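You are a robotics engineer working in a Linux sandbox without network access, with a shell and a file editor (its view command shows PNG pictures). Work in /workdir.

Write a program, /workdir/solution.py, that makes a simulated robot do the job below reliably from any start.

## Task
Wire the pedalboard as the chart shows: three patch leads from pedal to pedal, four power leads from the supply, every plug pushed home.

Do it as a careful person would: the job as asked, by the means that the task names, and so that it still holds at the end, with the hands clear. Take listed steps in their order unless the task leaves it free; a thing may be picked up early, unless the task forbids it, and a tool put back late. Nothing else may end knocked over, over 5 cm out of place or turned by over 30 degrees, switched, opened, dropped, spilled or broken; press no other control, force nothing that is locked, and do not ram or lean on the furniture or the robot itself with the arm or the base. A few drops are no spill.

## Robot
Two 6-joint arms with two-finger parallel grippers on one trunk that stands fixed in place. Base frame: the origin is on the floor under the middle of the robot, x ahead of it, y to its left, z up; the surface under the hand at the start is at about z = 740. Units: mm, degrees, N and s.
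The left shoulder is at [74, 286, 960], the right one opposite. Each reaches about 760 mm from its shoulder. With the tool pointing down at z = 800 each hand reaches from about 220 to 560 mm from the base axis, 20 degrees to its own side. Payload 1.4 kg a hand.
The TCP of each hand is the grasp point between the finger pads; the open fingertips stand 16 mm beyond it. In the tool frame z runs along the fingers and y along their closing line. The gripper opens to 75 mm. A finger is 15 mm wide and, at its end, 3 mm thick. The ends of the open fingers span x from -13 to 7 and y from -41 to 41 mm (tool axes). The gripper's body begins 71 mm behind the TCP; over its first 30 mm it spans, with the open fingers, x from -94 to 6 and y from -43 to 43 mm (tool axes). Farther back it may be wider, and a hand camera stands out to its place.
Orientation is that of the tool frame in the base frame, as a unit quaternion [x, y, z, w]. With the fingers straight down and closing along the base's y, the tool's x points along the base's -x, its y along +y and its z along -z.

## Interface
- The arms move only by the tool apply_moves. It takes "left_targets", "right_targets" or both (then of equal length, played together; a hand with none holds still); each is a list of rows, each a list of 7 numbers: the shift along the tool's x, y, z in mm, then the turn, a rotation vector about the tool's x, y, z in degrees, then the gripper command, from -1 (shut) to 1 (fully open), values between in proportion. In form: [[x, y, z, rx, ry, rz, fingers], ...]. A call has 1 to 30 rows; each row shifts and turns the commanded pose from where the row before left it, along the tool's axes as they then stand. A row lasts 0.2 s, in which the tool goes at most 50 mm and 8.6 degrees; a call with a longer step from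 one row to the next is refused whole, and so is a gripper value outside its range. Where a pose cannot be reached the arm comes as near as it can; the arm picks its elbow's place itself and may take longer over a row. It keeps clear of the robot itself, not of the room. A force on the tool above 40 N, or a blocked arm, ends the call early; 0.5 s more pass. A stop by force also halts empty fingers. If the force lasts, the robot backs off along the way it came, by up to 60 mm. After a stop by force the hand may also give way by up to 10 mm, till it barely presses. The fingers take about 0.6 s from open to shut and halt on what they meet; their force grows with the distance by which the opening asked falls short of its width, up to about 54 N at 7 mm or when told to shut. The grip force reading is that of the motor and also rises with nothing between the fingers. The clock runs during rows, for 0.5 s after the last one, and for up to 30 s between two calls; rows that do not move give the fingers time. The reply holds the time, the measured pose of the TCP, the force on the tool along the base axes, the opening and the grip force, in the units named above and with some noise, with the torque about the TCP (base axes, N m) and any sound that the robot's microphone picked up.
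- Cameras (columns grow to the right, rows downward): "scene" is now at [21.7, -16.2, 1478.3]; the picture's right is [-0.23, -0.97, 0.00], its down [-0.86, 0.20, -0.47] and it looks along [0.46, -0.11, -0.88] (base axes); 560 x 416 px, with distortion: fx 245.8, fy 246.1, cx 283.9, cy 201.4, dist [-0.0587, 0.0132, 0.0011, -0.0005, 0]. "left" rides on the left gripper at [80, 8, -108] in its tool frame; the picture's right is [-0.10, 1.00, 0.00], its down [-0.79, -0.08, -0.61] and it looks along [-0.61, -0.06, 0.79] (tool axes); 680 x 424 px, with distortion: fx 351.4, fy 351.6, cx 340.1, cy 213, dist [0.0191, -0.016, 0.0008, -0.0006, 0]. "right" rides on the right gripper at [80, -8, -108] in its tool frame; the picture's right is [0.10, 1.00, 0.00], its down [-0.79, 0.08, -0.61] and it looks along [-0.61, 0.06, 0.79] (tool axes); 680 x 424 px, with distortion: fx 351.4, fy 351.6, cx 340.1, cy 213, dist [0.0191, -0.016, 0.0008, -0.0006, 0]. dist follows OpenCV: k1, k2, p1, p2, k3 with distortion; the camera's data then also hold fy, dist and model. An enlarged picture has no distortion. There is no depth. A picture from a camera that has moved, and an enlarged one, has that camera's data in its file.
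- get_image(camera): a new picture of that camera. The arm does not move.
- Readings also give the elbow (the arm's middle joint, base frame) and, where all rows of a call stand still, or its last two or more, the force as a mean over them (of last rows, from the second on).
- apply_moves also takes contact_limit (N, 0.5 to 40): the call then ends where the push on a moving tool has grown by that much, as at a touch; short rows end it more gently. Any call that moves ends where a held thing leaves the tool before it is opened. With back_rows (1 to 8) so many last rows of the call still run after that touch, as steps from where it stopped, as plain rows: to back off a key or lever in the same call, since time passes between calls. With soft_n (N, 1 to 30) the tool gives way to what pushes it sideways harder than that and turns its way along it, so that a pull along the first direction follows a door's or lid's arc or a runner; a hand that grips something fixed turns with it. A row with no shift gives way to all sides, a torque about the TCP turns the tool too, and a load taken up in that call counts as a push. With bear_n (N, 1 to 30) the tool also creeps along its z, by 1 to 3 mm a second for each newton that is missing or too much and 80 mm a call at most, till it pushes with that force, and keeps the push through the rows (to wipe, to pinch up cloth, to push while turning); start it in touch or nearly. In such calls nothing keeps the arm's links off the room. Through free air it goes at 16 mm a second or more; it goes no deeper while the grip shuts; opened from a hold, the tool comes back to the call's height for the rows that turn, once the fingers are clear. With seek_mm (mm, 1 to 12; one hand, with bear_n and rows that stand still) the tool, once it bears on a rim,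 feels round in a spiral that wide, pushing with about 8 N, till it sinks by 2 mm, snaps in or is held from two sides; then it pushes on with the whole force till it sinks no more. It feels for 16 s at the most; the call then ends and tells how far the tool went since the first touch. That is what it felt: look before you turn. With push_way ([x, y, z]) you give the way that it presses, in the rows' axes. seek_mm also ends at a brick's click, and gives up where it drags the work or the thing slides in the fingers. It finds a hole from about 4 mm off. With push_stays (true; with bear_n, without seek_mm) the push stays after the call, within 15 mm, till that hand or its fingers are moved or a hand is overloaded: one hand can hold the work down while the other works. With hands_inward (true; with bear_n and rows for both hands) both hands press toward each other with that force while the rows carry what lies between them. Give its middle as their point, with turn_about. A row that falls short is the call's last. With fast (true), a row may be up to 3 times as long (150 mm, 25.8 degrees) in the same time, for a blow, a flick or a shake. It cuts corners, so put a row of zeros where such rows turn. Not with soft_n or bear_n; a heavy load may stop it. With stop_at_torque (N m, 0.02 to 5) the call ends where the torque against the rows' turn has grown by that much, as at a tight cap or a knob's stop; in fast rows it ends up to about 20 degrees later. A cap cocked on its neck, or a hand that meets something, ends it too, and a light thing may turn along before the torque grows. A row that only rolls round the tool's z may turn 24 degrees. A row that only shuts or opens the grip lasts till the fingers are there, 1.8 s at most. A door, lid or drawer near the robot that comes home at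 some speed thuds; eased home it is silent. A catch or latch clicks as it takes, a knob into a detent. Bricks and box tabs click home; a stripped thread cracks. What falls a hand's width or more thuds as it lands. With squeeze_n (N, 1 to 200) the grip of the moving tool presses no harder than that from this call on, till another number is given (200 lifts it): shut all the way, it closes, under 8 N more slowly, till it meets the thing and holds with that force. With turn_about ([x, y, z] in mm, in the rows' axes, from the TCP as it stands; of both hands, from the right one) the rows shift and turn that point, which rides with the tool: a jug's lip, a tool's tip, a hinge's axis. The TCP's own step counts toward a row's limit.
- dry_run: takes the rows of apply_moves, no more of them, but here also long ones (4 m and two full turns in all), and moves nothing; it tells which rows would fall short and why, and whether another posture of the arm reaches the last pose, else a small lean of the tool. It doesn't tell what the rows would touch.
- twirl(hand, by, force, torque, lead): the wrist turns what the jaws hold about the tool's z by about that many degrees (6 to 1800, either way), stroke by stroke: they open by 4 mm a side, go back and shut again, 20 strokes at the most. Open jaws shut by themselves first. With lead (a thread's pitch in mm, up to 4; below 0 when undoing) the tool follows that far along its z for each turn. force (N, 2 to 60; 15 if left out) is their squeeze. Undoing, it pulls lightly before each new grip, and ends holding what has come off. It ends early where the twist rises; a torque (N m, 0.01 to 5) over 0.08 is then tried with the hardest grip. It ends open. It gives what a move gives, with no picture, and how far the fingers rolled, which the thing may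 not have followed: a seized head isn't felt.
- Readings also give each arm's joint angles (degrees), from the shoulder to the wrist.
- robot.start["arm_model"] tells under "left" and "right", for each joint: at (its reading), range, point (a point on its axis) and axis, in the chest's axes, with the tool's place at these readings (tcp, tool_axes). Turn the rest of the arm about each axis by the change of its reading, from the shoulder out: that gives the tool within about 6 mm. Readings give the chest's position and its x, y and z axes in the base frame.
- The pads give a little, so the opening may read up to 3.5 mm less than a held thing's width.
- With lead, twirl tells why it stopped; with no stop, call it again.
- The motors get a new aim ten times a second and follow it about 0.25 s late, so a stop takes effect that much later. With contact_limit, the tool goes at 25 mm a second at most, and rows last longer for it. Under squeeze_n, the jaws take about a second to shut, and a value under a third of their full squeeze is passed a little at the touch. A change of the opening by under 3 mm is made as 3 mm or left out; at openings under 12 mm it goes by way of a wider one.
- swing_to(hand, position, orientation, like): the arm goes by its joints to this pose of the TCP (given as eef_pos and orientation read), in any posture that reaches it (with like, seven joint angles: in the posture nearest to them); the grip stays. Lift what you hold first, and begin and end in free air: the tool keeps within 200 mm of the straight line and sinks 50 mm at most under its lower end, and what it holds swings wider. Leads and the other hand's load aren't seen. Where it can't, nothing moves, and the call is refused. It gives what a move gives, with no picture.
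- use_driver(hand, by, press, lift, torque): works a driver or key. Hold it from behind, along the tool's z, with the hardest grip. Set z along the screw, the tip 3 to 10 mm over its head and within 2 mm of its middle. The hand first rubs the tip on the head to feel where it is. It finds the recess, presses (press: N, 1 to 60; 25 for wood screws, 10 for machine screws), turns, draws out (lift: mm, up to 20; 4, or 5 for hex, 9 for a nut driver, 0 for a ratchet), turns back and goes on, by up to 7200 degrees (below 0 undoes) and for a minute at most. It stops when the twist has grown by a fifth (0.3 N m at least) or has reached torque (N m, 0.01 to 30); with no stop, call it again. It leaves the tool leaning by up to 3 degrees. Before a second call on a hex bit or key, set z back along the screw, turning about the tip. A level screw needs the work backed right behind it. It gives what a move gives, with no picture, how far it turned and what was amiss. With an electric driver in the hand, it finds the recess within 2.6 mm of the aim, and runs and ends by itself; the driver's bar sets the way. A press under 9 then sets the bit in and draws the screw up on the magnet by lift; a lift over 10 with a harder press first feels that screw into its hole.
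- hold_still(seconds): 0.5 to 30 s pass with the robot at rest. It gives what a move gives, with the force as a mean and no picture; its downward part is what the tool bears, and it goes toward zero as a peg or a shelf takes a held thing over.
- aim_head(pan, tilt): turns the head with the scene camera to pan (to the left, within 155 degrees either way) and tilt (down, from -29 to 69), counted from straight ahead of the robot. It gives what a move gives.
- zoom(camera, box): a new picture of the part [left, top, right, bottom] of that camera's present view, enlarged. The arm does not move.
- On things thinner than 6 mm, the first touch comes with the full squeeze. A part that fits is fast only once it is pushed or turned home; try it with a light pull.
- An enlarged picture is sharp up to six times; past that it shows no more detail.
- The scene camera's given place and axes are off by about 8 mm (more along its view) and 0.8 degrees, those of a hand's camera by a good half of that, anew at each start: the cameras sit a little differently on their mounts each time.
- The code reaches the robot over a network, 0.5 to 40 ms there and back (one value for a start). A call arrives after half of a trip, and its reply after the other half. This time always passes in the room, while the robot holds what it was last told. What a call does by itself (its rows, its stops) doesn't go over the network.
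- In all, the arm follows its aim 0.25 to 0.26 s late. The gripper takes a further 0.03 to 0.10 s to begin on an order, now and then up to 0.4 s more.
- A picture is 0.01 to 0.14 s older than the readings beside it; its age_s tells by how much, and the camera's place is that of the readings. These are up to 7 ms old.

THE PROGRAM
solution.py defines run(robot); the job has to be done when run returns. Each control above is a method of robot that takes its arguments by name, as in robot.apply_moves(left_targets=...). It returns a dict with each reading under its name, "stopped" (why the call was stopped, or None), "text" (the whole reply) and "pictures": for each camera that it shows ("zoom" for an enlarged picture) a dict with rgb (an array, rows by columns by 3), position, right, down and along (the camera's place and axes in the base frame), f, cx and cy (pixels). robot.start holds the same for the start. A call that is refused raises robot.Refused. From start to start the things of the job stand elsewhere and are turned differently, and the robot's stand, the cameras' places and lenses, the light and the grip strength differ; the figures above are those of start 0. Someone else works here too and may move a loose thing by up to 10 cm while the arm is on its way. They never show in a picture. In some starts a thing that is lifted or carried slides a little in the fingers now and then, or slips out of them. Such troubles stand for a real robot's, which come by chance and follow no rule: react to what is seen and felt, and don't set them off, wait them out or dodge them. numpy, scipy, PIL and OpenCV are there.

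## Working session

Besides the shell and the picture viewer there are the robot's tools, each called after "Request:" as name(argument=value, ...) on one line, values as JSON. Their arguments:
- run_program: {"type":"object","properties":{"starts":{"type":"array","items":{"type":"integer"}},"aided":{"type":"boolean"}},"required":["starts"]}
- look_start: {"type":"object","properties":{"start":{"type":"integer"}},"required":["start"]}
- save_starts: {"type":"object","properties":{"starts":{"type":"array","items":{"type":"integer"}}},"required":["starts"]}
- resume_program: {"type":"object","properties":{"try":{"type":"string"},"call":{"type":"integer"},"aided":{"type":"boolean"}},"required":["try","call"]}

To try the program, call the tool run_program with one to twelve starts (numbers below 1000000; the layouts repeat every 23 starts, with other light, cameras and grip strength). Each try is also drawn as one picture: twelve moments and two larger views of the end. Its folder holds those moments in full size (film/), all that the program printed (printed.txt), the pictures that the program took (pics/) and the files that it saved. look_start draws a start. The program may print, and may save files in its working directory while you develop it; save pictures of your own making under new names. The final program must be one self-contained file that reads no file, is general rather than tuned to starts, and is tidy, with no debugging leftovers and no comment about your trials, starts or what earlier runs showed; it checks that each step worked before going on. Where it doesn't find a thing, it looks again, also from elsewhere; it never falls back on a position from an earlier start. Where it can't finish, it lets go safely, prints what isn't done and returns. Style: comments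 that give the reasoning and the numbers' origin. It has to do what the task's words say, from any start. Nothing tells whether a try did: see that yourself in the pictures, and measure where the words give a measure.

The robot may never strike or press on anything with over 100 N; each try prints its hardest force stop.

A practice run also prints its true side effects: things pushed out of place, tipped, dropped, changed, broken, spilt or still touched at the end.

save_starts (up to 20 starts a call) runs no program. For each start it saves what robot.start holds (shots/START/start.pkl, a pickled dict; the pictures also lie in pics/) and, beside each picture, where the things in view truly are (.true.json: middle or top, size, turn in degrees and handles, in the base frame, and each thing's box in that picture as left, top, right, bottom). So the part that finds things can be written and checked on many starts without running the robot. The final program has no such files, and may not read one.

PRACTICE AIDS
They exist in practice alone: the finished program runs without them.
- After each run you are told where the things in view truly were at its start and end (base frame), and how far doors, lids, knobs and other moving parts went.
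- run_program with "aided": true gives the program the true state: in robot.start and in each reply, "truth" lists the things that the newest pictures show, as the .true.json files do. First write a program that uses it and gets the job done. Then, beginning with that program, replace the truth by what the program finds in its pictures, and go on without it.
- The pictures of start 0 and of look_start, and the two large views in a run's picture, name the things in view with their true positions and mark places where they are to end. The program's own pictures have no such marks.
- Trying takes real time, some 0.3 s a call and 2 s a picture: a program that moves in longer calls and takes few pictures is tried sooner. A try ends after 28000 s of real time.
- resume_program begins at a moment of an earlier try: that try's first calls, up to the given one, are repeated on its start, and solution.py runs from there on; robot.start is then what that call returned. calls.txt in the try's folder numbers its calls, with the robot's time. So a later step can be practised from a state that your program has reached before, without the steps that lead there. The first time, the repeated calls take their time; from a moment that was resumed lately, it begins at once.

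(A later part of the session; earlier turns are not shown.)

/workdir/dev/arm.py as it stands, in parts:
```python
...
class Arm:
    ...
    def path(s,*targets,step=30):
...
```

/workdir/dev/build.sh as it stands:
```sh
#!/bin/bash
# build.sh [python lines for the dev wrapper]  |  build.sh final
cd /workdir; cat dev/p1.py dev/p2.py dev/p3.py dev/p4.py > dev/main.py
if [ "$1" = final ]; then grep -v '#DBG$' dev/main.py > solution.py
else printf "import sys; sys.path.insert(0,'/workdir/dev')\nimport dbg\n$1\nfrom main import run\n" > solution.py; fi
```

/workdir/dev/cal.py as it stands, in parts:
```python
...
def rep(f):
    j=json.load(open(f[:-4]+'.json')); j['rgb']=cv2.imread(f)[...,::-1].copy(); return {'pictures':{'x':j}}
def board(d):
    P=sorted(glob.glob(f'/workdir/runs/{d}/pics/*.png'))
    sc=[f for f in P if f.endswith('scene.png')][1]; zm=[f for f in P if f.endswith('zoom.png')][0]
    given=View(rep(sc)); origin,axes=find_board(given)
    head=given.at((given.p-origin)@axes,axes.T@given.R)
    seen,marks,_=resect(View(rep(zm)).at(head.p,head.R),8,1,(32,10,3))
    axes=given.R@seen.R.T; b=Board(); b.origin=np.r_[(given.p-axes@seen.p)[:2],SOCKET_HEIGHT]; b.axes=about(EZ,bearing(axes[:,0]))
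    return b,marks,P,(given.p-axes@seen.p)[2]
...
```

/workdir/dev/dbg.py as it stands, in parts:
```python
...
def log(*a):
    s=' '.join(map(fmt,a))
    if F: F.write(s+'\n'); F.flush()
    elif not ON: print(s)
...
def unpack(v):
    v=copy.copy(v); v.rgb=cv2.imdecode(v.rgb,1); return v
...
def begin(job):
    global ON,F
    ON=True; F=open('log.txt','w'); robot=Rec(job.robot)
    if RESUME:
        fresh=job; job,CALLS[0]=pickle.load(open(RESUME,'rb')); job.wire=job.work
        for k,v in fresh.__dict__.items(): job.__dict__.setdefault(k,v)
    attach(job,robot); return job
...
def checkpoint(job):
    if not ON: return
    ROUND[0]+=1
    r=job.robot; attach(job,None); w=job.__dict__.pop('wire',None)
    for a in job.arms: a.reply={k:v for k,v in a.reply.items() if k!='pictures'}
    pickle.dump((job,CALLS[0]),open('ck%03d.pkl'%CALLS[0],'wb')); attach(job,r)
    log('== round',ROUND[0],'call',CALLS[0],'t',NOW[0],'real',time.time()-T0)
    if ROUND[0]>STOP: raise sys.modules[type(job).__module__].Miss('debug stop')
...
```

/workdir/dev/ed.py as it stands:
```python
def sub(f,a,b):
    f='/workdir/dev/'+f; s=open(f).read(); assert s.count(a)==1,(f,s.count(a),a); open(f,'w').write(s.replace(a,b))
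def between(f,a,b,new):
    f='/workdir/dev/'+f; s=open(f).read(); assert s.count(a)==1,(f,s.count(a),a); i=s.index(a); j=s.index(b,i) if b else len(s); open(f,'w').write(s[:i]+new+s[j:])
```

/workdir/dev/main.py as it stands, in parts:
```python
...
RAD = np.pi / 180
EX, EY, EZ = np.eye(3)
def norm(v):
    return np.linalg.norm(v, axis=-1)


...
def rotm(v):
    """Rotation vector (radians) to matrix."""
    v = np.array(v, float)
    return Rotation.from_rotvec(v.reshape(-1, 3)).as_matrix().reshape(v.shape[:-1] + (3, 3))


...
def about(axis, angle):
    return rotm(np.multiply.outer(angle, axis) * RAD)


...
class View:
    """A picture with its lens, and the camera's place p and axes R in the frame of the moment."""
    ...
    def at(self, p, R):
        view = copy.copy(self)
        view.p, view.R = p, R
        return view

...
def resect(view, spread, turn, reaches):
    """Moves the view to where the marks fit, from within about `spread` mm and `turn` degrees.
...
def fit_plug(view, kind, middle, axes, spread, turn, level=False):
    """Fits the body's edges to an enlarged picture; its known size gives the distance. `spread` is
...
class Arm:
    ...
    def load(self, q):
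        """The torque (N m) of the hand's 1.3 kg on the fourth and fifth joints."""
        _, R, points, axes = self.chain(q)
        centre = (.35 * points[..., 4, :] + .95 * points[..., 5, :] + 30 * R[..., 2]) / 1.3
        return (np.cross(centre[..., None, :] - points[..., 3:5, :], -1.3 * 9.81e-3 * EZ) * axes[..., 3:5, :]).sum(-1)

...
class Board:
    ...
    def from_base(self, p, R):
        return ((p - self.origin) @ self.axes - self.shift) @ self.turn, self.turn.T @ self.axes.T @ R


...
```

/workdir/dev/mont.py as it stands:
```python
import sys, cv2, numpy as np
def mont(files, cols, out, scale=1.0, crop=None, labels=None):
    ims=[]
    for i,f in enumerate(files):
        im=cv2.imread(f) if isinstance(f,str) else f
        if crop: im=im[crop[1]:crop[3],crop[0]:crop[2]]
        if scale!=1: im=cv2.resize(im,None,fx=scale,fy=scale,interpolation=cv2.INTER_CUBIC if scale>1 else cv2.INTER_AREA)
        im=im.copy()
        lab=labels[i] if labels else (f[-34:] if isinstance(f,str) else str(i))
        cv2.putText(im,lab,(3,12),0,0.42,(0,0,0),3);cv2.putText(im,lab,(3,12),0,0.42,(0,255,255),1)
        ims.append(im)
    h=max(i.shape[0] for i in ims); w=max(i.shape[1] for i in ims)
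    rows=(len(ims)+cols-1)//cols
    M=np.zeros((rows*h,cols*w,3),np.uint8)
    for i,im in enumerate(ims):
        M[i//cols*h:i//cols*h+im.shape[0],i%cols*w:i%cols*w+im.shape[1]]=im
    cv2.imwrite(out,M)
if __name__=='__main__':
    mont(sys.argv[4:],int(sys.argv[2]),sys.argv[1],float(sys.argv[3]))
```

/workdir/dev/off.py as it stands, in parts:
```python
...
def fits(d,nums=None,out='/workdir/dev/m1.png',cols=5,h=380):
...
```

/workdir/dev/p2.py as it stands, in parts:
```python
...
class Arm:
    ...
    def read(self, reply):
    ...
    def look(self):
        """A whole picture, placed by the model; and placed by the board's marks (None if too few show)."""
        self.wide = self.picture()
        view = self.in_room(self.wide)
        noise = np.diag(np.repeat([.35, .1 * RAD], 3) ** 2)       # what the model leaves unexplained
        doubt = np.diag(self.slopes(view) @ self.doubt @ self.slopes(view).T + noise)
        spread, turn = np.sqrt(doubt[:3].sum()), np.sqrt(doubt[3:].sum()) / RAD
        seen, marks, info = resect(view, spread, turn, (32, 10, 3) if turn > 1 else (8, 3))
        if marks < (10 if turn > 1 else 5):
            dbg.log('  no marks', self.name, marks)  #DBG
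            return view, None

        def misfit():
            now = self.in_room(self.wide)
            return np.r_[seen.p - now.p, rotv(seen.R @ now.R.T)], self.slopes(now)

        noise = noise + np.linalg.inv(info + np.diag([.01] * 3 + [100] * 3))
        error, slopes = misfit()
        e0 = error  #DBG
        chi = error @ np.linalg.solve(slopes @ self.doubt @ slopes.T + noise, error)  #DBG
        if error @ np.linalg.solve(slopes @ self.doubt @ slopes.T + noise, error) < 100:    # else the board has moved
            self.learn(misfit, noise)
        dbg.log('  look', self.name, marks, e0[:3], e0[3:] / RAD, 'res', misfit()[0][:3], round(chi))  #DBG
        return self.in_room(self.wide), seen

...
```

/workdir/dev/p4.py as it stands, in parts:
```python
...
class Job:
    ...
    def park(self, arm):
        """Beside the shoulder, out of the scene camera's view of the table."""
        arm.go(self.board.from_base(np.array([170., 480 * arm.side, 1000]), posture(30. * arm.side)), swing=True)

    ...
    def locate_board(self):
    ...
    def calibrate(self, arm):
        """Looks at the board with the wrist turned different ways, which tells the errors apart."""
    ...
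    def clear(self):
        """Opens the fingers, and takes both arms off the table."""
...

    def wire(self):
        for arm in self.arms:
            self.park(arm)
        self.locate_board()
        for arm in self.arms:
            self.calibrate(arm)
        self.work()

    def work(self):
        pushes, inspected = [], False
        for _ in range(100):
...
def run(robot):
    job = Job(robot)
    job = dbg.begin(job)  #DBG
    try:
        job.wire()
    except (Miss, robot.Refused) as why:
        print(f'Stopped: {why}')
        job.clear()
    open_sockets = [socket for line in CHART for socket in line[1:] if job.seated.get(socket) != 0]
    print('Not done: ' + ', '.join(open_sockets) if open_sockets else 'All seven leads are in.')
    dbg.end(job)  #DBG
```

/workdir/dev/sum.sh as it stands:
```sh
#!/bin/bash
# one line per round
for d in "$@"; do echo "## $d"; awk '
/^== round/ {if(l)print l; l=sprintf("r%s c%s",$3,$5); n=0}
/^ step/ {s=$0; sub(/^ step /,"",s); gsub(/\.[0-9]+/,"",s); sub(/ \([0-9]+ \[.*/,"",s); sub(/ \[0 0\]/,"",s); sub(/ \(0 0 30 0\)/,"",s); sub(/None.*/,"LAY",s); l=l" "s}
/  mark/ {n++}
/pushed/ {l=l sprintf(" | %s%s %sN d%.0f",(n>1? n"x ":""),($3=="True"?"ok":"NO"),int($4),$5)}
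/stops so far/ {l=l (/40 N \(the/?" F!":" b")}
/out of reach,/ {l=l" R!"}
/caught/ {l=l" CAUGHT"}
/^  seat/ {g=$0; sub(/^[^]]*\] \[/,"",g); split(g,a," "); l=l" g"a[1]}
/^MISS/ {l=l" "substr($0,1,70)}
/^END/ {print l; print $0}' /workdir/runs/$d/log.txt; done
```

View /workdir/dev/m1.png

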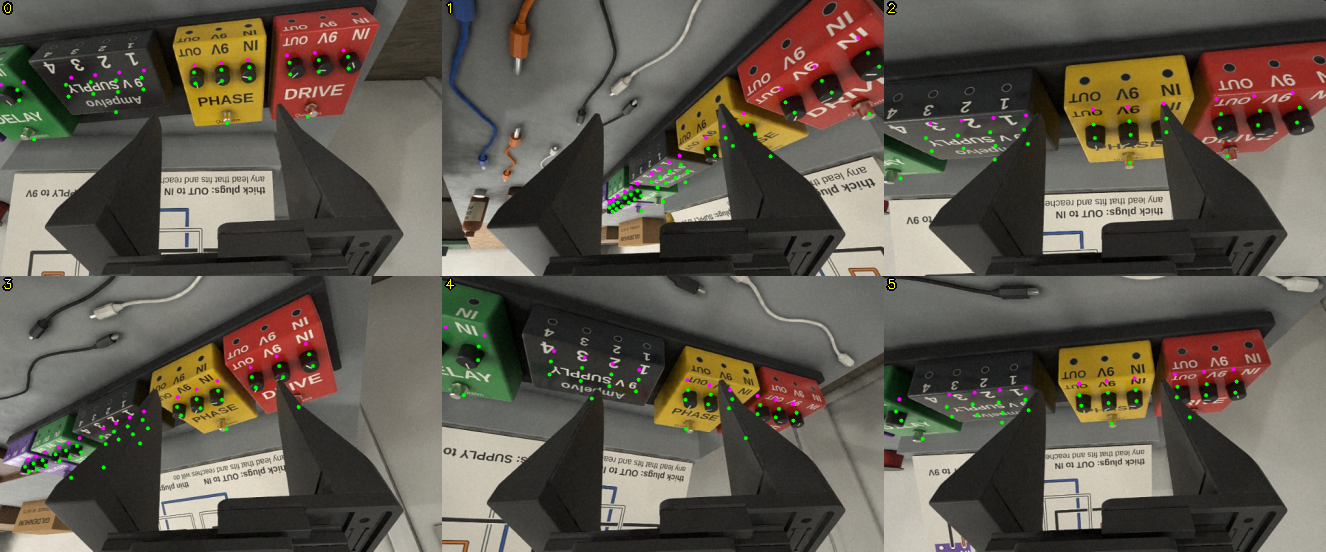

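```bash
cd /workdir/dev; cat > cal2.py <<'E'
from cal import *
import re
runs=[os.path.basename(d) for d in sorted(glob.glob('/workdir/runs/0[56]*_start*')) if os.path.basename(d)[:3] in ('050','053','054','055','058','062')]
runs=runs[int(sys.argv[1])::2]
rng=np.random.default_rng(int(sys.argv[1])); out=[]
for d in runs:
    try: b,marks,P,z=board(d)
    except Exception as e: print(d,e); continue
    for hand in ('left','right'):
        F=[f for f in P if f.endswith(hand+'.png')]
        if len(F)<2: continue
        v=View(rep(F[1])); v=v.at(*b.from_base(v.p,v.R))
        r=[resect(v,26,6.5,reaches) for reaches in ((32,10,3),(64,24,10,3))]
        best=max(r,key=lambda x:x[1])[0]
        # a much larger error: 45 mm off, any way
        e=rng.normal(size=3)*[1,1,.4]; e*=45/norm(e); w=best.at(best.p+e,rotm(rng.normal(size=3)*2*RAD)@best.R)
        r2=[resect(w,26,6.5,reaches) for reaches in ((32,10,3),(64,24,10,3))]
        out.append((d,hand,best.p-v.p,[x[1] for x in r],[norm(x[0].p-best.p) for x in r],[x[1] for x in r2],[norm(x[0].p-best.p) for x in r2]))
pickle.dump(out,open(f'cal{sys.argv[1]}.pkl','wb'))
E
(python cal2.py 0 & python cal2.py 1; wait) 2>&1 | tail; python - <<'E'
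import pickle,numpy as np
np.set_printoptions(precision=1,suppress=True,linewidth=200)
o=pickle.load(open('cal0.pkl','rb'))+pickle.load(open('cal1.pkl','rb'))
off=np.array([x[2] for x in o]); print(len(o),'mean',off.mean(0),'sd',off.std(0),'max',np.abs(off).max(0),'largest',np.sort(np.linalg.norm(off,axis=1))[-8:])
for k,name in ((3,'as it was'),(5,'45 mm off')):
    m=np.array([x[k] for x in o]); e=np.array([x[k+1] for x in o])
    print(name,'found',(m>=10).sum(0),'found but wrong',((m>=10)&(e>2)).sum(0),'either',(m.max(1)>=10).sum(),'min marks',m.min(0))
    for x in o:
        if any(a>=10 and b>2 for a,b in zip(x[k],x[k+1])): print('  ',x[0],x[1],x[k],np.array(x[k+1]))
E
```

```text
143 mean [-0.3 -1.   0.5] sd [10.3  8.5  4.6] max [29.9 25.  10.9] largest [23.7 24.7 25.3 27.6 27.8 29.9 30.5 32.6]
as it was found [140 143] found but wrong [0 0] either 143 min marks [ 0 24]
45 mm off found [ 55 139] found but wrong [5 1] either 139 min marks [0 0]
   050_start118 right [np.int64(10), np.int64(40)] [29.7  0. ]
   058_start328 right [np.int64(10), np.int64(37)] [31.8  0. ]
   062_start400 right [np.int64(10), np.int64(31)] [31.  0.]
   054_start241 left [0, np.int64(11)] [45.  12.1]
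   062_start401 right [np.int64(10), np.int64(36)] [32.  0.]
   062_start403 left [np.int64(10), np.int64(33)] [33.8  0. ]
```

```bash
cd /workdir/runs; for s in 410 403; do echo "## $s"; grep -n -B3 -A3 "swing_to" 062_start$s/calls.txt | cut -c1-160; done; cat 062_start410/printed.txt; ls 062_start410
```

```text
## 410
166-166 254.2 s zoom
167-167 255.2 s apply_moves
168-168 256.1 s apply_moves
169:169 256.9 s swing_to
170:170 257.6 s swing_to
171-171 258.7 s apply_moves
172-172 259.8 s apply_moves
173-173 266.3 s apply_moves
--
183-183 280.4 s apply_moves
184-184 281.8 s apply_moves
185-185 282.5 s apply_moves
186:186 283.2 s swing_to
187-187 284.3 s apply_moves
188-188 285.8 s apply_moves
189-189 289.7 s apply_moves
--
699-699 1056.2 s apply_moves
700-700 1059.9 s apply_moves
701-701 1061.9 s apply_moves
702:702 1062.6 s swing_to
703:703 1063.3 s swing_to
704-704 1065.5 s apply_moves
705:705 1066.2 s swing_to
706:706 1066.9 s swing_to
707-707 1069.0 s apply_moves
708:708 1069.8 s swing_to
709:709 1070.5 s swing_to
710-710 1071.6 s apply_moves
711-711 1072.7 s apply_moves
712-712 1073.6 s apply_moves
## 403
410-410 631.2 s apply_moves
411-411 632.1 s apply_moves
412-412 632.9 s apply_moves
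413:413 633.6 s swing_to
414:414 634.3 s swing_to
415-415 635.5 s apply_moves
416-416 637.2 s apply_moves
417-417 640.5 s apply_moves
--
425-425 648.7 s zoom
426-426 649.9 s apply_moves
427-427 650.7 s apply_moves
428:428 651.4 s swing_to
429:429 652.1 s swing_to
430-430 653.2 s apply_moves
431-431 655.0 s apply_moves
432-432 658.3 s apply_moves
Once more, for the right arm fell short
left arm: it found no way there; nothing moved
Once more, for the left arm fell short
All seven leads are in.
calls.txt
film
film.png
pics
printed.txt
solution.py
```

```bash
cd /workdir/dev; python - <<'E'
from ed import sub
sub('p2.py',"""        seen, marks, info = resect(view, spread, turn, (32, 10, 3) if turn > 1 else (8, 3))
        if marks < (10 if turn > 1 else 5):
""","""        # At first the errors of head and arm add up, to some 35 mm. The wider the search, the more marks agree by chance.
        reaches, enough = ((64, 24, 10, 3), 15) if spread > 18 else ((32, 10, 3), 10) if turn > 1 else ((8, 3), 5)
        seen, marks, info = resect(view, spread, turn, reaches)
        if turn > 1: dbg.log('  doubt', spread, turn)  #DBG
        if marks < enough:
""")
sub('p4.py',"""    def wire(self):
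        for arm in self.arms:
            self.park(arm)
        self.locate_board()
        for arm in self.arms:
            self.calibrate(arm)
        self.work()

    def work(self):
""","""    def prepare(self):
        \"\"\"Finds the board and ties both arms to it; whether that has worked.\"\"\"
        for _ in range(3):
            try:
                for arm in self.arms:
                    self.park(arm)
                self.locate_board()
                for arm in self.arms:
                    self.calibrate(arm)
                return True
            except Miss as why:
                print(f'Setting up failed, for {why}')
                self.clear()
        return False

    def wire(self):
        \"\"\"Plug by plug. One that stands out is pushed home before the next is taken.\"\"\"
""")
sub('p4.py',"""    try:
        job.wire()
    except (Miss""","""    try:
        if job.prepare():
            job.wire()
    except (Miss""")
s=open('dbg.py').read()
s=s.replace("job.wire=job.work","job.prepare=bool.__call__ if 0 else (lambda: True)").replace("job.prepare=bool.__call__ if 0 else (lambda: True)","job.prepare=lambda: True").replace("job.__dict__.pop('wire',None)","job.__dict__.pop('prepare',None)")
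open('dbg.py','w').write(s)
E
grep -n "prepare" dbg.py | cut -c1-160; sed -n '/def clear/,/def next_plug/p' p4.py; ./build.sh "dbg.STOP=70"; python -c "import main"
```

```text
34:        fresh=job; job,CALLS[0]=pickle.load(open(RESUME,'rb')); job.prepare=lambda: True
41:    r=job.robot; attach(job,None); w=job.__dict__.pop('prepare',None)
48:    r=job.robot; attach(job,None); w=job.__dict__.pop('prepare',None)
    def clear(self):
        """Opens the fingers, and takes both arms off the table."""
        for arm in self.arms:
            for _ in range(3):
                try:
                    if arm.pose()[0][2] < 150 or arm.width == 0:
                        arm.grip(max(arm.width, 22))
                        self.withdraw(arm)
                    break
                except Miss as why:
                    print(f'{arm.name} arm: {why}')

    def next_plug(self):
```

Request:
run_program(starts=[407,410,403,411,402])

```text
start 407: the program ran to its end; ended at 1154 s after 754 calls; force stops 0; side effects: none; picture: runs/063_start407/film.png
truly, at the start (base frame, mm): orange patch lead middle [241.0, 179.0, 743.0]; orange patch plug middle [234.0, 282.0, 746.0], turned -155.0 degrees; orange patch plug middle [248.0, 76.0, 746.0], turned -156.0 degrees; orange patch lead middle [265.0, -208.0, 743.0]; orange patch plug middle [263.0, -105.0, 746.0], turned -158.0 degrees; orange patch plug middle [266.0, -311.0, 746.0], turned -158.0 degrees; blue patch lead middle [217.0, -63.0, 743.0]; blue patch plug middle [208.0, 117.0, 746.0], turned -159.0 degrees; blue patch plug middle [226.0, -242.0, 746.0], turned -158.0 degrees; black power lead middle [302.0, 143.0, 742.0]; black power plug middle [275.0, 293.0, 745.0], turned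 -160.0 degrees; black power plug middle [328.0, -7.0, 745.0], turned -160.0 degrees; white power lead middle [329.0, -243.0, 742.0]; white power plug middle [323.0, -134.0, 745.0], turned -164.0 degrees; white power plug middle [335.0, -352.0, 745.0], turned -165.0 degrees; white power lead middle [360.0, 185.0, 742.0]
truly, at the end (base frame, mm): orange patch lead middle [350.0, 172.0, 775.0]; orange patch plug middle [412.0, 193.0, 781.0], turned 79.0 degrees; orange patch plug middle [416.0, 149.0, 781.0], turned -85.0 degrees; orange patch lead middle [385.0, -205.0, 774.0]; orange patch plug middle [447.0, -185.0, 781.0], turned 90.0 degrees; orange patch plug middle [451.0, -229.0, 781.0], turned 102.0 degrees; blue patch lead middle [347.0, -16.0, 766.0]; blue patch plug middle [422.0, 88.0, 781.0], turned -49.0 degrees; blue patch plug middle [442.0, -123.0, 781.0], turned -98.0 degrees; black power lead middle [347.0, 127.0, 771.0]; black power plug middle [420.0, 26.0, 781.0], turned 101.0 degrees; black power plug middle [402.0, 223.0, 781.0], turned -178.0 degrees; white power lead middle [378.0, -94.0, 776.0]; white power plug middle [426.0, -34.0, 781.0], turned -84.0 degrees; white power plug middle [437.0, -155.0, 781.0], turned -103.0 degrees; white power lead middle [365.0, 59.0, 778.0]
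All seven leads are in.
calls 754 real 2192

start 410: the program ran to its end; ended at 1269 s after 840 calls; force stops 0; side effects: none; picture: runs/063_start410/film.png
truly, at the start (base frame, mm): orange patch lead middle [315.0, 174.0, 743.0]; orange patch plug middle [314.0, 277.0, 746.0], turned -158.0 degrees; orange patch plug middle [317.0, 71.0, 746.0], turned -158.0 degrees; orange patch lead middle [294.0, -169.0, 743.0]; orange patch plug middle [314.0, -68.0, 746.0], turned -170.0 degrees; orange patch plug middle [275.0, -270.0, 746.0], turned -170.0 degrees; blue patch lead middle [248.0, 14.0, 743.0]; blue patch plug middle [250.0, 194.0, 746.0], turned -163.0 degrees; blue patch plug middle [245.0, -166.0, 746.0], turned -162.0 degrees; black power lead middle [358.0, 193.0, 742.0]; black power plug middle [344.0, 344.0, 745.0], turned -165.0 degrees; black power plug middle [372.0, 41.0, 745.0], turned -165.0 degrees; white power lead middle [366.0, -123.0, 742.0]; white power plug middle [370.0, -14.0, 745.0], turned -169.0 degrees; white power plug middle [363.0, -231.0, 745.0], turned -170.0 degrees; white power lead middle [404.0, 218.0, 742.0]
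truly, at the end (base frame, mm): orange patch lead middle [414.0, 242.0, 776.0]; orange patch plug middle [479.0, 254.0, 781.0], turned 69.0 degrees; orange patch plug middle [476.0, 210.0, 781.0], turned -94.0 degrees; orange patch lead middle [388.0, -134.0, 775.0]; orange patch plug middle [452.0, -125.0, 781.0], turned -93.0 degrees; orange patch plug middle [449.0, -169.0, 781.0], turned 96.0 degrees; blue patch lead middle [381.0, 58.0, 768.0]; blue patch plug middle [472.0, 148.0, 781.0], turned -78.0 degrees; blue patch plug middle [457.0, -63.0, 781.0], turned -105.0 degrees; black power lead middle [402.0, 198.0, 772.0]; black power plug middle [460.0, 88.0, 781.0], turned 72.0 degrees; black power plug middle [474.0, 285.0, 781.0], turned 88.0 degrees; white power lead middle [399.0, -23.0, 776.0]; white power plug middle [455.0, 28.0, 781.0], turned -94.0 degrees; white power plug middle [447.0, -94.0, 781.0], turned -147.0 degrees; white power lead middle [411.0, 130.0, 778.0]
Once more, for the fingers closed at 0.0 mm, not on the plug alone
Once more, for the fingers closed at 0.2 mm, not on the plug alone
All seven leads are in.
calls 840 real 2730

start 403: the program ran to its end; ended at 1344 s after 920 calls; force stops 0; side effects: none; picture: runs/063_start403/film.png
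truly, at the start (base frame, mm): orange patch lead middle [268.0, 303.0, 743.0]; orange patch plug middle [257.0, 405.0, 746.0], turned -153.0 degrees; orange patch plug middle [279.0, 200.0, 746.0], turned -153.0 degrees; orange patch lead middle [261.0, -47.0, 743.0]; orange patch plug middle [280.0, 54.0, 746.0], turned -170.0 degrees; orange patch plug middle [242.0, -148.0, 746.0], turned -170.0 degrees; blue patch lead middle [218.0, 216.0, 743.0]; blue patch plug middle [216.0, 396.0, 746.0], turned -161.0 degrees; blue patch plug middle [220.0, 36.0, 746.0], turned -161.0 degrees; black power lead middle [324.0, 257.0, 742.0]; black power plug middle [316.0, 409.0, 745.0], turned -167.0 degrees; black power plug middle [336.0, 105.0, 745.0], turned -166.0 degrees; white power lead middle [324.0, -59.0, 742.0]; white power plug middle [324.0, 50.0, 745.0], turned -167.0 degrees; white power plug middle [324.0, -168.0, 745.0], turned -168.0 degrees; white power lead middle [356.0, 329.0, 742.0]
truly, at the end (base frame, mm): orange patch lead middle [350.0, -31.0, 781.0]; orange patch plug middle [413.0, -23.0, 781.0], turned -93.0 degrees; orange patch plug middle [410.0, -67.0, 781.0], turned -91.0 degrees; orange patch lead middle [370.0, 347.0, 774.0]; orange patch plug middle [432.0, 312.0, 781.0], turned -48.0 degrees; orange patch plug middle [434.0, 357.0, 781.0], turned 93.0 degrees; blue patch lead middle [339.0, 159.0, 767.0]; blue patch plug middle [428.0, 250.0, 781.0], turned -77.0 degrees; blue patch plug middle [416.0, 39.0, 781.0], turned 115.0 degrees; black power lead middle [359.0, 301.0, 774.0]; black power plug middle [418.0, 190.0, 781.0], turned 70.0 degrees; black power plug middle [429.0, 388.0, 781.0], turned 88.0 degrees; white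 power lead middle [357.0, 76.0, 776.0]; white power plug middle [414.0, 130.0, 781.0], turned -94.0 degrees; white power plug middle [407.0, 8.0, 781.0], turned 14.0 degrees; white power lead middle [368.0, 232.0, 780.0]
Once more, for the fingers closed at 0.0 mm, not on the plug alone
Once more, for the left arm fell short
Once more, for out of the left arm's reach
All seven leads are in.
calls 920 real 2590

start 411: the program ran to its end; ended at 1404 s after 877 calls; force stops 0; side effects: none; picture: runs/063_start411/film.png
truly, at the start (base frame, mm): orange patch lead middle [299.0, 186.0, 743.0]; orange patch plug middle [312.0, 288.0, 746.0], turned -166.0 degrees; orange patch plug middle [287.0, 84.0, 746.0], turned -166.0 degrees; orange patch lead middle [298.0, -113.0, 743.0]; orange patch plug middle [298.0, -10.0, 746.0], turned -159.0 degrees; orange patch plug middle [298.0, -216.0, 746.0], turned -159.0 degrees; blue patch lead middle [270.0, 72.0, 743.0]; blue patch plug middle [276.0, 252.0, 746.0], turned -164.0 degrees; blue patch plug middle [265.0, -108.0, 746.0], turned -163.0 degrees; black power lead middle [358.0, 169.0, 742.0]; black power plug middle [362.0, 321.0, 745.0], turned -172.0 degrees; black power plug middle [353.0, 17.0, 745.0], turned -171.0 degrees; white power lead middle [348.0, -159.0, 742.0]; white power plug middle [365.0, -51.0, 745.0], turned -176.0 degrees; white power plug middle [330.0, -266.0, 745.0], turned -177.0 degrees; white power lead middle [430.0, 212.0, 742.0]
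truly, at the end (base frame, mm): orange patch lead middle [442.0, 215.0, 775.0]; orange patch plug middle [507.0, 231.0, 781.0], turned 69.0 degrees; orange patch plug middle [506.0, 186.0, 781.0], turned -91.0 degrees; orange patch lead middle [438.0, -164.0, 774.0]; orange patch plug middle [503.0, -149.0, 781.0], turned 79.0 degrees; orange patch plug middle [502.0, -193.0, 781.0], turned 97.0 degrees; blue patch lead middle [428.0, 24.0, 762.0]; blue patch plug middle [506.0, 125.0, 781.0], turned -78.0 degrees; blue patch plug middle [503.0, -87.0, 781.0], turned 106.0 degrees; black power lead middle [435.0, 173.0, 771.0]; black power plug middle [500.0, 262.0, 781.0], turned 35.0 degrees; black power plug middle [498.0, 64.0, 781.0], turned -92.0 degrees; white power lead middle [444.0, -51.0, 770.0]; white power plug middle [496.0, -118.0, 781.0], turned 46.0 degrees; white power plug middle [497.0, 4.0, 781.0], turned 90.0 degrees; white power lead middle [446.0, 103.0, 776.0]
Once more, for a finger came down on something
Once more, for a finger came down on something
Once more, for the fingers closed at 1.2 mm, not on the plug alone
Once more, for a finger came down on something
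Once more, for a finger came down on something
All seven leads are in.
calls 877 real 2736

start 402: the program ran to its end; ended at 1465 s after 935 calls; force stops 0; side effects: none; picture: runs/063_start402/film.png
truly, at the start (base frame, mm): orange patch lead middle [364.0, 171.0, 745.0]; orange patch plug middle [336.0, 270.0, 746.0], turned 8.0 degrees; orange patch plug middle [394.0, 72.0, 747.0], turned -123.0 degrees; orange patch lead middle [360.0, -116.0, 743.0]; orange patch plug middle [352.0, -14.0, 746.0], turned -155.0 degrees; orange patch plug middle [367.0, -219.0, 746.0], turned -155.0 degrees; blue patch lead middle [294.0, -38.0, 743.0]; blue patch plug middle [295.0, 141.0, 746.0], turned -162.0 degrees; blue patch plug middle [293.0, -218.0, 746.0], turned -162.0 degrees; black power lead middle [395.0, 96.0, 742.0]; black power plug middle [403.0, 247.0, 745.0], turned -173.0 degrees; black power plug middle [386.0, -56.0, 745.0], turned -175.0 degrees; white power lead middle [402.0, -240.0, 742.0]; white power plug middle [411.0, -131.0, 745.0], turned -172.0 degrees; white power plug middle [393.0, -348.0, 745.0], turned -173.0 degrees; white power lead middle [491.0, 179.0, 742.0]
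truly, at the end (base frame, mm): orange patch lead middle [442.0, 109.0, 776.0]; orange patch plug middle [501.0, 128.0, 781.0], turned -81.0 degrees; orange patch plug middle [508.0, 84.0, 781.0], turned 106.0 degrees; orange patch lead middle [501.0, -270.0, 775.0]; orange patch plug middle [562.0, -247.0, 781.0], turned -27.0 degrees; orange patch plug middle [569.0, -291.0, 781.0], turned 117.0 degrees; blue patch lead middle [451.0, -85.0, 765.0]; blue patch plug middle [518.0, 23.0, 781.0], turned -64.0 degrees; blue patch plug middle [552.0, -186.0, 781.0], turned -126.0 degrees; black power lead middle [441.0, 56.0, 768.0]; black power plug middle [521.0, -38.0, 781.0], turned 95.0 degrees; black power plug middle [489.0, 157.0, 781.0], turned 101.0 degrees; white power lead middle [486.0, -161.0, 775.0]; white power plug middle [550.0, -218.0, 781.0], turned 87.0 degrees; white power plug middle [530.0, -97.0, 781.0], turned 100.0 degrees; white power lead middle [464.0, -10.0, 775.0]
All seven leads are in.
calls 935 real 2935
```

```bash
cd /workdir/dev; grep -m8 -E "doubt|look|no marks" ../runs/063_start407/log.txt | cut -c1-120; ./sum.sh 063_start410 063_start403 063_start411 063_start402 | cut -c1-150 | grep -vE "^r[0-9]+ c[0-9]+ [0-9] .*\| ok [0-9]+N d[0-9]+ g-?0\.[0-9]$"
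```

```text
  doubt 26.46 5.18
  look left 33 [29.6 -0.4 -1.0] [-0.4 -1.8 -0.3] res [0.1 -0.0 0.0] 4
  look left 31 [4.4 2.5 -0.9] [-0.1 0.2 0.0] res [0.1 0.0 0.1] 1
  look left 29 [1.4 3.6 -0.7] [0.5 -0.2 0.0] res [-0.1 0.4 -0.6] 21
  look left 6 [2.6 -0.9 -0.2] [0.2 -0.2 0.3] res [-0.1 -0.6 0.7] 13
  look left 37 [-0.4 -0.2 0.4] [-0.1 0.1 0.1] res [-0.2 -0.1 0.1] 2
  doubt 26.39 5.18
  look right 33 [38.9 -5.7 2.9] [-0.6 2.9 0.7] res [0.2 0.0 0.1] 11
## 063_start410
r1 c27 11 blue [-226 126] 92 left (-16 0 20 0) PHASE OUT | ok 13N d32 g-0.2
r3 c116 10 orange [-168 214] 93 left (0 0 20 2) DRIVE OUT | ok 10N d33 g-0.2
r4 c157 7 orange [-181 158] -147 right (180 0 30 0) LAY
r6 c226 14 orange [-167 -315] -96 right (0 0 20 0) REVERB IN | ok 10N d32 g0.0
r13 c547 4 white [-145 -41] 74 right [10 0] supply 3  MISS the fingers closed at 0.0 mm, not on the plug alone
r14 c566 7 white [-142 -34] 81 right supply 3  | NO 28N d7 g-5.1
r15 c614 g-10.9 MISS the fingers closed at 0.2 mm, not on the plug alone
r16 c630 12 white [-11 -8] 9 right TUG 45 (0 0 45 0) LAY
r18 c702 18 black [-106 40] 29 right [-52 30] REVERB 9V | ok 13N d11 g0.1
r20 c800 g0.2 g0.3 g0.2 g0.1 g0.0 g0.2 g0.3 g0.2 g0.1 g0.2 g-0.6 g0.2 g-0.4 g0.2
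r21 c834 g0.0
r22 c840
END calls 840 t 1269.10 real 2729.61 cpu 133.25
## 063_start403
r1 c27 13 blue [-198 -109] -85 left (0 -15 30 0) DELAY IN | ok 12N d32 g0.3
r3 c117 12 orange [-150 58] -80 left [-5 8] REVERB IN | ok 10N d31 g0.2
r4 c162 2 orange [-187 -170] 158 right (0 -15 30 0) DELAY OUT  | 5x NO 15N d36 g-11.9
r5 c257 g-5.5 MISS the fingers closed at 0.0 mm, not on the plug alone
r7 c319 17 orange [-139 -108] 82 left (-16 0 20 2) PHASE IN | ok 15N d33 g-0.2
r8 c366 8 orange [-186 127] -153 left (180 0 -20 0) LAY
r11 c493 0 black [-146 201] 52 left DRIVE 9V  R! MISS the left arm fell short
r12 c508 3 black [-146 201] 52 left DRIVE 9V  MISS out of the left arm's reach
r13 c519 10 black [-142 204] 51 left TUG 45 (0 0 0 0) LAY
r19 c765 g-0.5 | NO 15N d10 g0.1
r22 c886 g0.3 g0.1 g0.2 g0.1 g0.3 g0.2 g0.4 g0.2 g0.0 g0.2 g0.2 g0.2 g0.2 g0.3
r23 c920
END calls 920 t 1343.70 real 2590.32 cpu 137.00
## 063_start411
r1 c27 12 blue [-234 221] 88 left (0 0 20 0) PHASE OUT | ok 18N d33 g0.1
r2 c75 7 blue [-263 -88] -105 left (0 0 30 2) DELAY IN  | NO 12N d24 g-8.4
r3 c117 g-7.4 | ok 13N d30 g0.3
r6 c231 10 orange [-199 259] 82 left DRIVE OUT | ok 13N d31 g-0.0
r7 c278 6 orange [-186 168] -153 right (180 0 30 0) LAY
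r12 c483 g-0.5
r16 c626 18 black [-56 -146] -87 left (0 25 30 0) [-43 25] supply 4 MISS a finger came down on something
r17 c644 21 black [-56 -146] -87 left (0 25 30 0) [-43 25] supply 4 MISS a finger came down on something
r18 c657 22 black [-54 -152] -96 left TUG 105 LAY
r19 c676 21 black [-109 -155] -128 right (180 0 30 0) [-5 8] LAY MISS the fingers closed at 1.2 mm, not on the plug alone
r20 c694 22 black [-70 -97] 65 right [25 43] REVERB 9V MISS a finger came down on something
r21 c711 24 black [-74 -104] 73 right [30 52] REVERB 9V MISS a finger came down on something
r22 c728 26 black [-81 -98] 88 right TUG 45 [-52 30] LAY
r23 c747 17 black [-84 -75] 11 right [-25 -43] REVERB 9V | ok 13N d11 g0.0
r25 c843 g0.3 g0.2 g0.2 g0.3 g-0.1 g0.1 g0.1 g0.2 g0.0 g0.1 g0.1 g0.1 g-0.3 g0.1
r26 c877
END calls 877 t 1403.50 real 2735.68 cpu 253.28
## 063_start402
r3 c119 12 orange [-187 -101] -93 right REVERB IN | ok 13N d33 g-0.3
r4 c164 8 orange [-185 -163] 150 right (180 0 30 0) LAY
r6 c230 g-0.6 | NO 15N d31 g0.0
r7 c253 12 orange [-117 184] -82 left PHASE IN | ok 15N d33 g0.2
r8 c298 10 orange [-183 221] 152 left (180 0 30 0) LAY
r11 c412 2 black [-171 -187] -62 right REVERB 9V  | ok 13N d12 g-1.6
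r12 c453 g-1.7 | NO 15N d10 g0.1
r15 c571 15 black [-98 304] 114 right (0 15 30 0) supply 1 | ok 14N d11 g0.2
r17 c665 15 white [47 360] 59 left PHASE 9V | ok 10N d10 g-0.3
r18 c715 22 white [-185 38] -131 left LAY
r19 c732 26 white [-163 12] -117 left [-0 -10] LAY
r20 c751 25 white [-189 63] -121 left LAY
r21 c771 31 white [-160 10] -114 right (180 0 30 0) [-0 -10] LAY
r22 c790 30 white [-180 66] -118 right (180 0 30 0) LAY
r23 c808 41 white [-163 8] -119 left [-0 -10] LAY
r24 c827 37 white [-196 60] -131 left TUG 45 LAY
r25 c846 13 white [-153 18] -85 right (8 0 30 0) [-5 8] supply 2  | ok 10N d9 g-0.9
r26 c882 g-1.0 | NO 15N d10 g0.2
r27 c901 g0.2 g0.3 g0.0 g0.1 g0.4 g0.3 g0.4 g0.1 g0.2 g0.2 g0.1 g0.2 g0.2 g0.2
r28 c935
END calls 935 t 1464.60 real 2935.30 cpu 171.67
```

```bash
cd /workdir/dev; grep -h "doubt" ../runs/063_*/log.txt; awk '/^== round 11 /,/^== round 13 /' ../runs/063_start403/log.txt | grep -vE "^ lead|settle" | cut -c1-200; python - <<'E'
from off import *
fits('058_start334',range(53,57),'/workdir/dev/m1.png',4,330)
E
```

```text
  doubt 27.47 5.18
  doubt 26.63 5.18
  doubt 26.10 5.18
  doubt 7.32 1.00
  doubt 26.93 5.18
  doubt 26.46 5.18
  doubt 26.39 5.18
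  doubt 26.41 5.18
  doubt 26.58 5.18
  doubt 26.50 5.18
  doubt 26.69 5.18
== round 11 call 493 t 728.00 real 1302.87
slid ([0.4 -0.0 0.0] 0.02)
   <d063>
 step 0.75 black [-146.0 201.5] 52.39 left (0.00 0.00 30.00 0.00) [0.0 0.0] DRIVE 9V 
  look left 6 [-0.0 -0.1 0.2] [-0.0 -0.1 -0.0] res [-0.0 -0.1 0.2] 1
  near (([0.8 1.8] -0.79 1.00))
   <d064>
   <d065>
  hover [1.1 0.1 -0.8] z -0.83 (-0.00 -0.27) [-20.4 -0.1 -1.1] 1.95
  ! (left hand out of reach, approached as far as the arm can: row 2 (row 2: the arm would meet the robot's body; short by 4.0 mm and 0.0 degrees))
MISS the left arm fell short
== round 12 call 508 t 746.10 real 1319.69
slid ([0.4 -0.0 0.0] 0.02)
   <d066>
 step 3.76 black [-146.0 201.6] 52.26 left (0.00 0.00 30.00 0.00) [0.0 0.0] DRIVE 9V 
  look left 6 [0.2 -0.1 0.2] [-0.0 -0.1 -0.1] res [0.2 -0.1 0.2] 1
  near (([0.2 1.8] -0.93 1.06))
   <d067>
   <d068>
  hover [-5.5 0.2 4.3] z 4.27 (-0.00 1.26) [2.1 1.2 -0.7] 1.46
   <d069>
  hover [-0.3 -0.1 0.0] z 0.04 (-0.00 -3.57) [-3.2 -3.6 -0.2] 1.30
   <d070>
  hover [5.8 0.7 1.3] z 3.44 (18.00 32.69) [-3.1 14.8 -3.2] 1.59
   <d071>
  hover [1.2 1.2 -0.2] z 8.15 (34.00 36.37) [6.9 2.2 -3.7] 1.34
MISS out of the left arm's reach
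== round 13 call 519 t 758.60 real 1333.36
```

View /workdir/dev/m1.png

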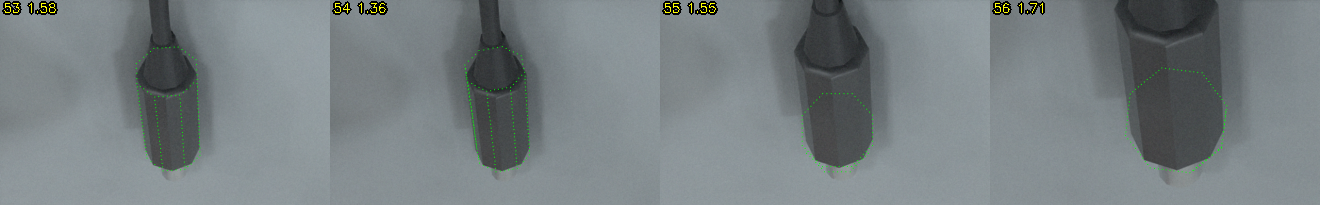

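```bash
cd /workdir/dev; cat > roll.py <<'E'
from off import *
import re
runs=[d for d in sorted(glob.glob('/workdir/runs/0[56]*_start*')) if os.path.basename(d)[:3] in ('053','054','055','058','063')][int(sys.argv[1])::2]
for d in runs:
    for blk in open(d+'/log.txt').read().split('== round ')[1:]:
        H=re.findall(r'<d(\d+)>\n  hover (\[.*?\]) z (\S+) \((\S+) (\S+)\) \[.*?\] (\S+)',blk)
        if len(H)<2 or float(H[0][5])>1.8: continue
        best=max(H,key=lambda h:float(h[5])-.012*max(float(h[4]),0))
        v,kind,m,A,sp,tu,p,R,s=pickle.load(open(f'{d}/d{H[0][0]}_fit.pkl','rb'))[:9]; v=dbg.unpack(v)
        p2,R2,s2=fit_plug(v,kind,m,A@about(EX,22.5),(3,1.5,.8),(12,3,5),True)
        miss=re.findall(r'MISS (.{25})',blk)
        dbg.log(os.path.basename(d),blk.split()[0],'w',kind.width,'best',best[1],'z',best[2],'pitch',best[4],best[5],'| rolled',(p2-m)@A,s2,'WINS' if s2>float(best[5])-.012*max(float(best[4]),0) else '',miss)
E
(python roll.py 0 >r0.txt & python roll.py 1 >r1.txt; wait); cat r0.txt r1.txt | wc -l; cat r0.txt r1.txt | grep -E "WINS|\(.+\)$" | sort | cut -c1-170
```

```text
96
053_start207 13 w 10.30 best [-1.5 -0.5 0.7] z 0.67 pitch 5.19 2.15 | rolled [2.3 1.4 0.4] 2.18 WINS ()
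053_start208 11 w 10.30 best [-0.7 -0.9 -1.0] z 3.27 pitch 7.13 1.82 | rolled [-0.2 -0.5 0.2] 2.00 WINS ()
053_start208 2 w 13.00 best [3.6 3.6 1.8] z 1.83 pitch -0.66 1.56 | rolled [5.4 3.8 0.3] 1.59 WINS ()
053_start208 6 w 13.00 best [-3.2 0.1 3.0] z 3.04 pitch 6.22 1.77 | rolled [-0.4 -1.5 0.9] 1.77 WINS ()
053_start209 10 w 13.00 best [-0.8 0.2 0.1] z 0.07 pitch 5.81 1.65 | rolled [5.6 2.1 0.4] 1.70 WINS ()
053_start210 16 w 10.30 best [-1.6 0.4 0.4] z 0.36 pitch 4.47 1.83 | rolled [3.0 -1.9 0.2] 2.04 WINS ()
053_start214 14 w 10.30 best [-0.3 0.4 -0.6] z -0.61 pitch -1.23 1.77 | rolled [-0.2 0.4 -0.5] 1.52  (a finger came down on som)
053_start215 9 w 10.30 best [-4.0 0.8 2.3] z 2.30 pitch -3.49 1.68 | rolled [-0.6 0.7 0.0] 1.93 WINS ()
053_start216 6 w 13.00 best [4.2 1.6 3.1] z 5.64 pitch 34.95 1.51 | rolled [0.6 -0.0 0.4] 1.82 WINS ()
053_start217 13 w 10.30 best [-0.4 0.3 -0.4] z -0.36 pitch 0.02 2.05 | rolled [-0.1 0.3 -0.6] 2.28 WINS ()
053_start218 10 w 13.00 best [0.9 0.2 0.0] z 0.04 pitch 6.28 1.71 | rolled [1.2 -0.0 0.1] 1.88 WINS (a finger came down on som)
053_start218 18 w 13.00 best [1.2 0.3 0.1] z 0.13 pitch 3.78 1.25 | rolled [0.6 0.1 0.4] 1.85 WINS ()
053_start218 20 w 10.30 best [12.0 -0.6 0.2] z 0.25 pitch -2.89 1.85 | rolled [-3.7 4.2 -0.1] 0.98  (the fingers closed at 0.0)
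053_start218 31 w 10.30 best [-0.1 -3.2 -4.5] z -0.28 pitch -0.36 2.14 | rolled [-0.9 0.8 -0.1] 2.25 WINS ()
053_start218 34 w 10.30 best [2.3 3.1 -0.1] z -0.09 pitch 0.95 1.84 | rolled [10.7 3.8 -0.0] 0.91  (a finger came down on som)
053_start218 39 w 10.30 best [-1.4 -1.0 -2.1] z 2.46 pitch 16.05 2.45 | rolled [-2.9 1.3 1.1] 2.31 WINS ()
054_start219 13 w 10.30 best [-1.8 0.2 0.7] z 0.73 pitch 4.35 2.21 | rolled [3.0 -0.9 0.2] 2.23 WINS ()
054_start219 15 w 10.30 best [0.4 -0.3 0.4] z 0.44 pitch 2.06 1.61 | rolled [1.1 0.1 -0.2] 2.04 WINS ()
054_start219 7 w 13.00 best [-8.2 0.1 1.8] z 8.21 pitch 12.83 1.28 | rolled [0.5 -0.1 0.1] 1.73 WINS ()
054_start219 9 w 10.30 best [0.4 -0.2 -0.1] z -0.15 pitch -0.68 1.91 | rolled [0.9 -0.3 -0.5] 2.19 WINS ()
054_start222 9 w 13.00 best [0.6 -0.1 -1.6] z 2.26 pitch 7.55 1.44 | rolled [1.0 -0.5 0.1] 1.80 WINS ()
054_start225 18 w 10.30 best [-2.4 -0.0 3.3] z 3.28 pitch 10.63 1.79 | rolled [-2.1 -3.5 1.1] 1.81 WINS ()
054_start226 12 w 10.30 best [-5.9 -0.4 -0.3] z 5.54 pitch 2.65 1.77 | rolled [-0.3 0.3 0.1] 2.20 WINS (the fingers closed at 0.0)
054_start226 17 w 10.30 best [0.8 0.7 0.1] z 0.07 pitch -0.70 1.66 | rolled [0.9 1.1 -0.1] 2.13 WINS ()
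054_start241 10 w 13.00 best [-0.6 0.4 1.6] z 1.62 pitch 8.43 2.18 | rolled [3.6 4.4 0.5] 2.10 WINS (a finger came down on som)
054_start241 22 w 10.30 best [-0.8 3.2 -0.4] z -0.35 pitch 0.79 2.06 | rolled [-0.8 3.2 -0.4] 2.11 WINS ()
054_start241 6 w 13.00 best [1.7 -0.4 -1.9] z 1.63 pitch 8.96 1.98 | rolled [1.4 -0.6 0.1] 1.90 WINS ()
055_start299 8 w 13.00 best [0.1 0.1 1.2] z 1.19 pitch 8.44 1.95 | rolled [4.9 3.8 0.3] 1.90 WINS ()
055_start301 10 w 13.00 best [-1.2 2.8 0.4] z 0.44 pitch -4.54 0.80 | rolled [-9.9 2.5 0.1] 0.89 WINS (the fingers closed at 2.3)
055_start301 11 w 13.00 best [-6.0 4.0 -2.9] z -2.86 pitch -1.90 0.91 | rolled [-5.3 -6.0 -0.0] 0.93 WINS (the fingers closed at 2.1)
055_start301 7 w 13.00 best [-0.2 -0.4 -0.1] z -0.12 pitch 1.36 1.71 | rolled [-0.1 -0.4 -0.3] 1.67  (the fingers closed at 0.0)
055_start308 14 w 10.30 best [3.4 2.0 0.2] z 0.18 pitch -1.22 2.00 | rolled [3.1 1.9 0.4] 2.02 WINS ()
055_start308 7 w 13.00 best [-6.3 0.7 6.0] z 6.03 pitch 10.62 1.14 | rolled [0.2 0.0 0.4] 1.83 WINS ()
055_start310 16 w 13.00 best [-7.3 -0.9 1.5] z 7.68 pitch 12.47 1.40 | rolled [1.4 0.2 -0.2] 1.90 WINS (the fingers closed at 0.0)
055_start310 17 w 13.00 best [-8.3 0.9 7.8] z 7.82 pitch 11.05 1.41 | rolled [0.9 0.2 0.1] 1.93 WINS (the fingers closed at 0.0)
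055_start310 18 w 13.00 best [1.1 0.7 -0.1] z -0.12 pitch 6.30 1.31 | rolled [0.5 -0.1 -0.0] 1.95 WINS ()
055_start311 18 w 10.30 best [4.1 0.6 -3.5] z -3.52 pitch -2.50 1.70 | rolled [-0.1 0.8 -0.0] 2.01 WINS (stopped in row 1 (left ha)
055_start311 19 w 10.30 best [1.0 -0.4 0.1] z 0.07 pitch 0.23 1.99 | rolled [1.0 -0.4 0.0] 2.07 WINS ()
055_start311 9 w 13.00 best [0.4 0.0 0.2] z 0.23 pitch 7.72 1.71 | rolled [0.2 0.1 0.5] 1.78 WINS ()
055_start316 18 w 10.30 best [-2.3 0.5 1.1] z 1.11 pitch 4.70 1.78 | rolled [2.8 -0.5 0.3] 2.03 WINS ()
055_start318 7 w 13.00 best [-2.7 -0.4 0.9] z 0.90 pitch 2.82 2.05 | rolled [2.6 1.6 0.1] 2.04 WINS ()
055_start318 9 w 10.30 best [1.5 -0.9 -3.8] z -0.04 pitch 0.12 1.80 | rolled [0.8 -0.1 -0.3] 2.15 WINS ()
055_start320 12 w 10.30 best [-5.8 0.8 6.1] z 6.09 pitch -0.34 1.43 | rolled [2.1 0.4 -0.7] 1.83 WINS (the fingers closed at 0.0)
055_start320 2 w 13.00 best [0.8 0.3 0.9] z 0.94 pitch 8.18 1.74 | rolled [1.3 0.3 0.4] 1.72 WINS ()
055_start321 9 w 10.30 best [-1.1 -0.5 0.1] z 0.14 pitch 0.03 2.12 | rolled [-0.7 -0.5 -0.1] 2.23 WINS ()
058_start324 13 w 10.30 best [-5.1 -0.4 3.0] z 3.04 pitch 2.01 1.80 | rolled [-0.7 -0.2 -0.1] 2.21 WINS ()
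058_start324 7 w 13.00 best [3.6 0.4 0.2] z 0.24 pitch 8.89 1.80 | rolled [2.8 0.3 0.4] 1.89 WINS ()
058_start325 16 w 10.30 best [3.4 -0.5 -2.7] z -2.74 pitch -1.73 1.59 | rolled [0.9 -0.3 -0.4] 1.58  (its cable has caught on s)
058_start326 10 w 10.30 best [-5.0 0.6 1.6] z 1.61 pitch 1.37 1.66 | rolled [-2.1 0.4 -0.5] 1.99 WINS ()
058_start327 14 w 10.30 best [0.8 0.4 -0.2] z -0.21 pitch 0.44 2.22 | rolled [1.0 0.4 -0.3] 2.24 WINS ()
058_start333 5 w 13.00 best [-0.1 -0.5 1.3] z 1.34 pitch 7.98 1.71 | rolled [1.1 -0.6 0.2] 1.80 WINS ()
058_start333 8 w 13.00 best [-6.4 0.6 1.2] z 7.14 pitch 10.65 1.28 | rolled [0.5 0.0 0.2] 1.77 WINS ()
058_start334 10 w 10.30 best [-5.8 0.4 4.7] z 4.73 pitch 1.25 1.58 | rolled [0.1 -0.0 0.1] 2.05 WINS (out of the left arm's rea)
058_start334 11 w 10.30 best [-5.2 0.3 4.3] z 4.29 pitch 1.29 1.60 | rolled [0.5 -0.1 -0.1] 2.00 WINS (out of the left arm's rea)
058_start334 19 w 10.30 best [-0.4 0.2 0.3] z 0.26 pitch 0.51 1.95 | rolled [0.1 0.2 -0.1] 2.05 WINS ()
058_start338 12 w 10.30 best [-0.5 -0.5 0.3] z 0.28 pitch 4.10 2.14 | rolled [-0.7 -0.6 0.4] 2.15 WINS ()
058_start363 14 w 10.30 best [-1.8 -0.7 0.2] z 0.20 pitch 2.67 1.65 | rolled [-2.1 -0.9 0.2] 2.19 WINS ()
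063_start403 12 w 10.30 best [-5.5 0.2 4.3] z 4.27 pitch 1.26 1.46 | rolled [0.6 -0.1 -0.3] 2.07 WINS (out of the left arm's rea)
063_start403 9 w 13.00 best [0.1 -0.0 0.2] z 0.22 pitch 6.95 1.81 | rolled [0.1 0.0 0.2] 1.86 WINS ()
063_start410 13 w 10.30 best [-5.8 -0.1 5.5] z 5.51 pitch 5.50 1.76 | rolled [0.2 0.5 -0.3] 2.27 WINS (the fingers closed at 0.0)
063_start410 17 w 10.30 best [-1.1 -0.6 0.2] z 0.20 pitch 0.34 1.88 | rolled [-0.9 -0.6 0.0] 2.24 WINS ()
063_start411 19 w 10.30 best [-4.7 0.1 5.1] z 10.28 pitch 17.20 1.63 | rolled [-11.4 -5.6 -0.2] 1.12  (the fingers closed at 1.2)
063_start411 20 w 10.30 best [1.7 1.0 -0.1] z -0.11 pitch -2.71 1.69 | rolled [1.4 -3.9 -0.5] 2.05 WINS (a finger came down on som)
063_start411 21 w 10.30 best [3.1 -0.4 5.0] z 5.03 pitch 15.19 0.95 | rolled [8.0 -3.7 0.1] 0.72  (a finger came down on som)
```

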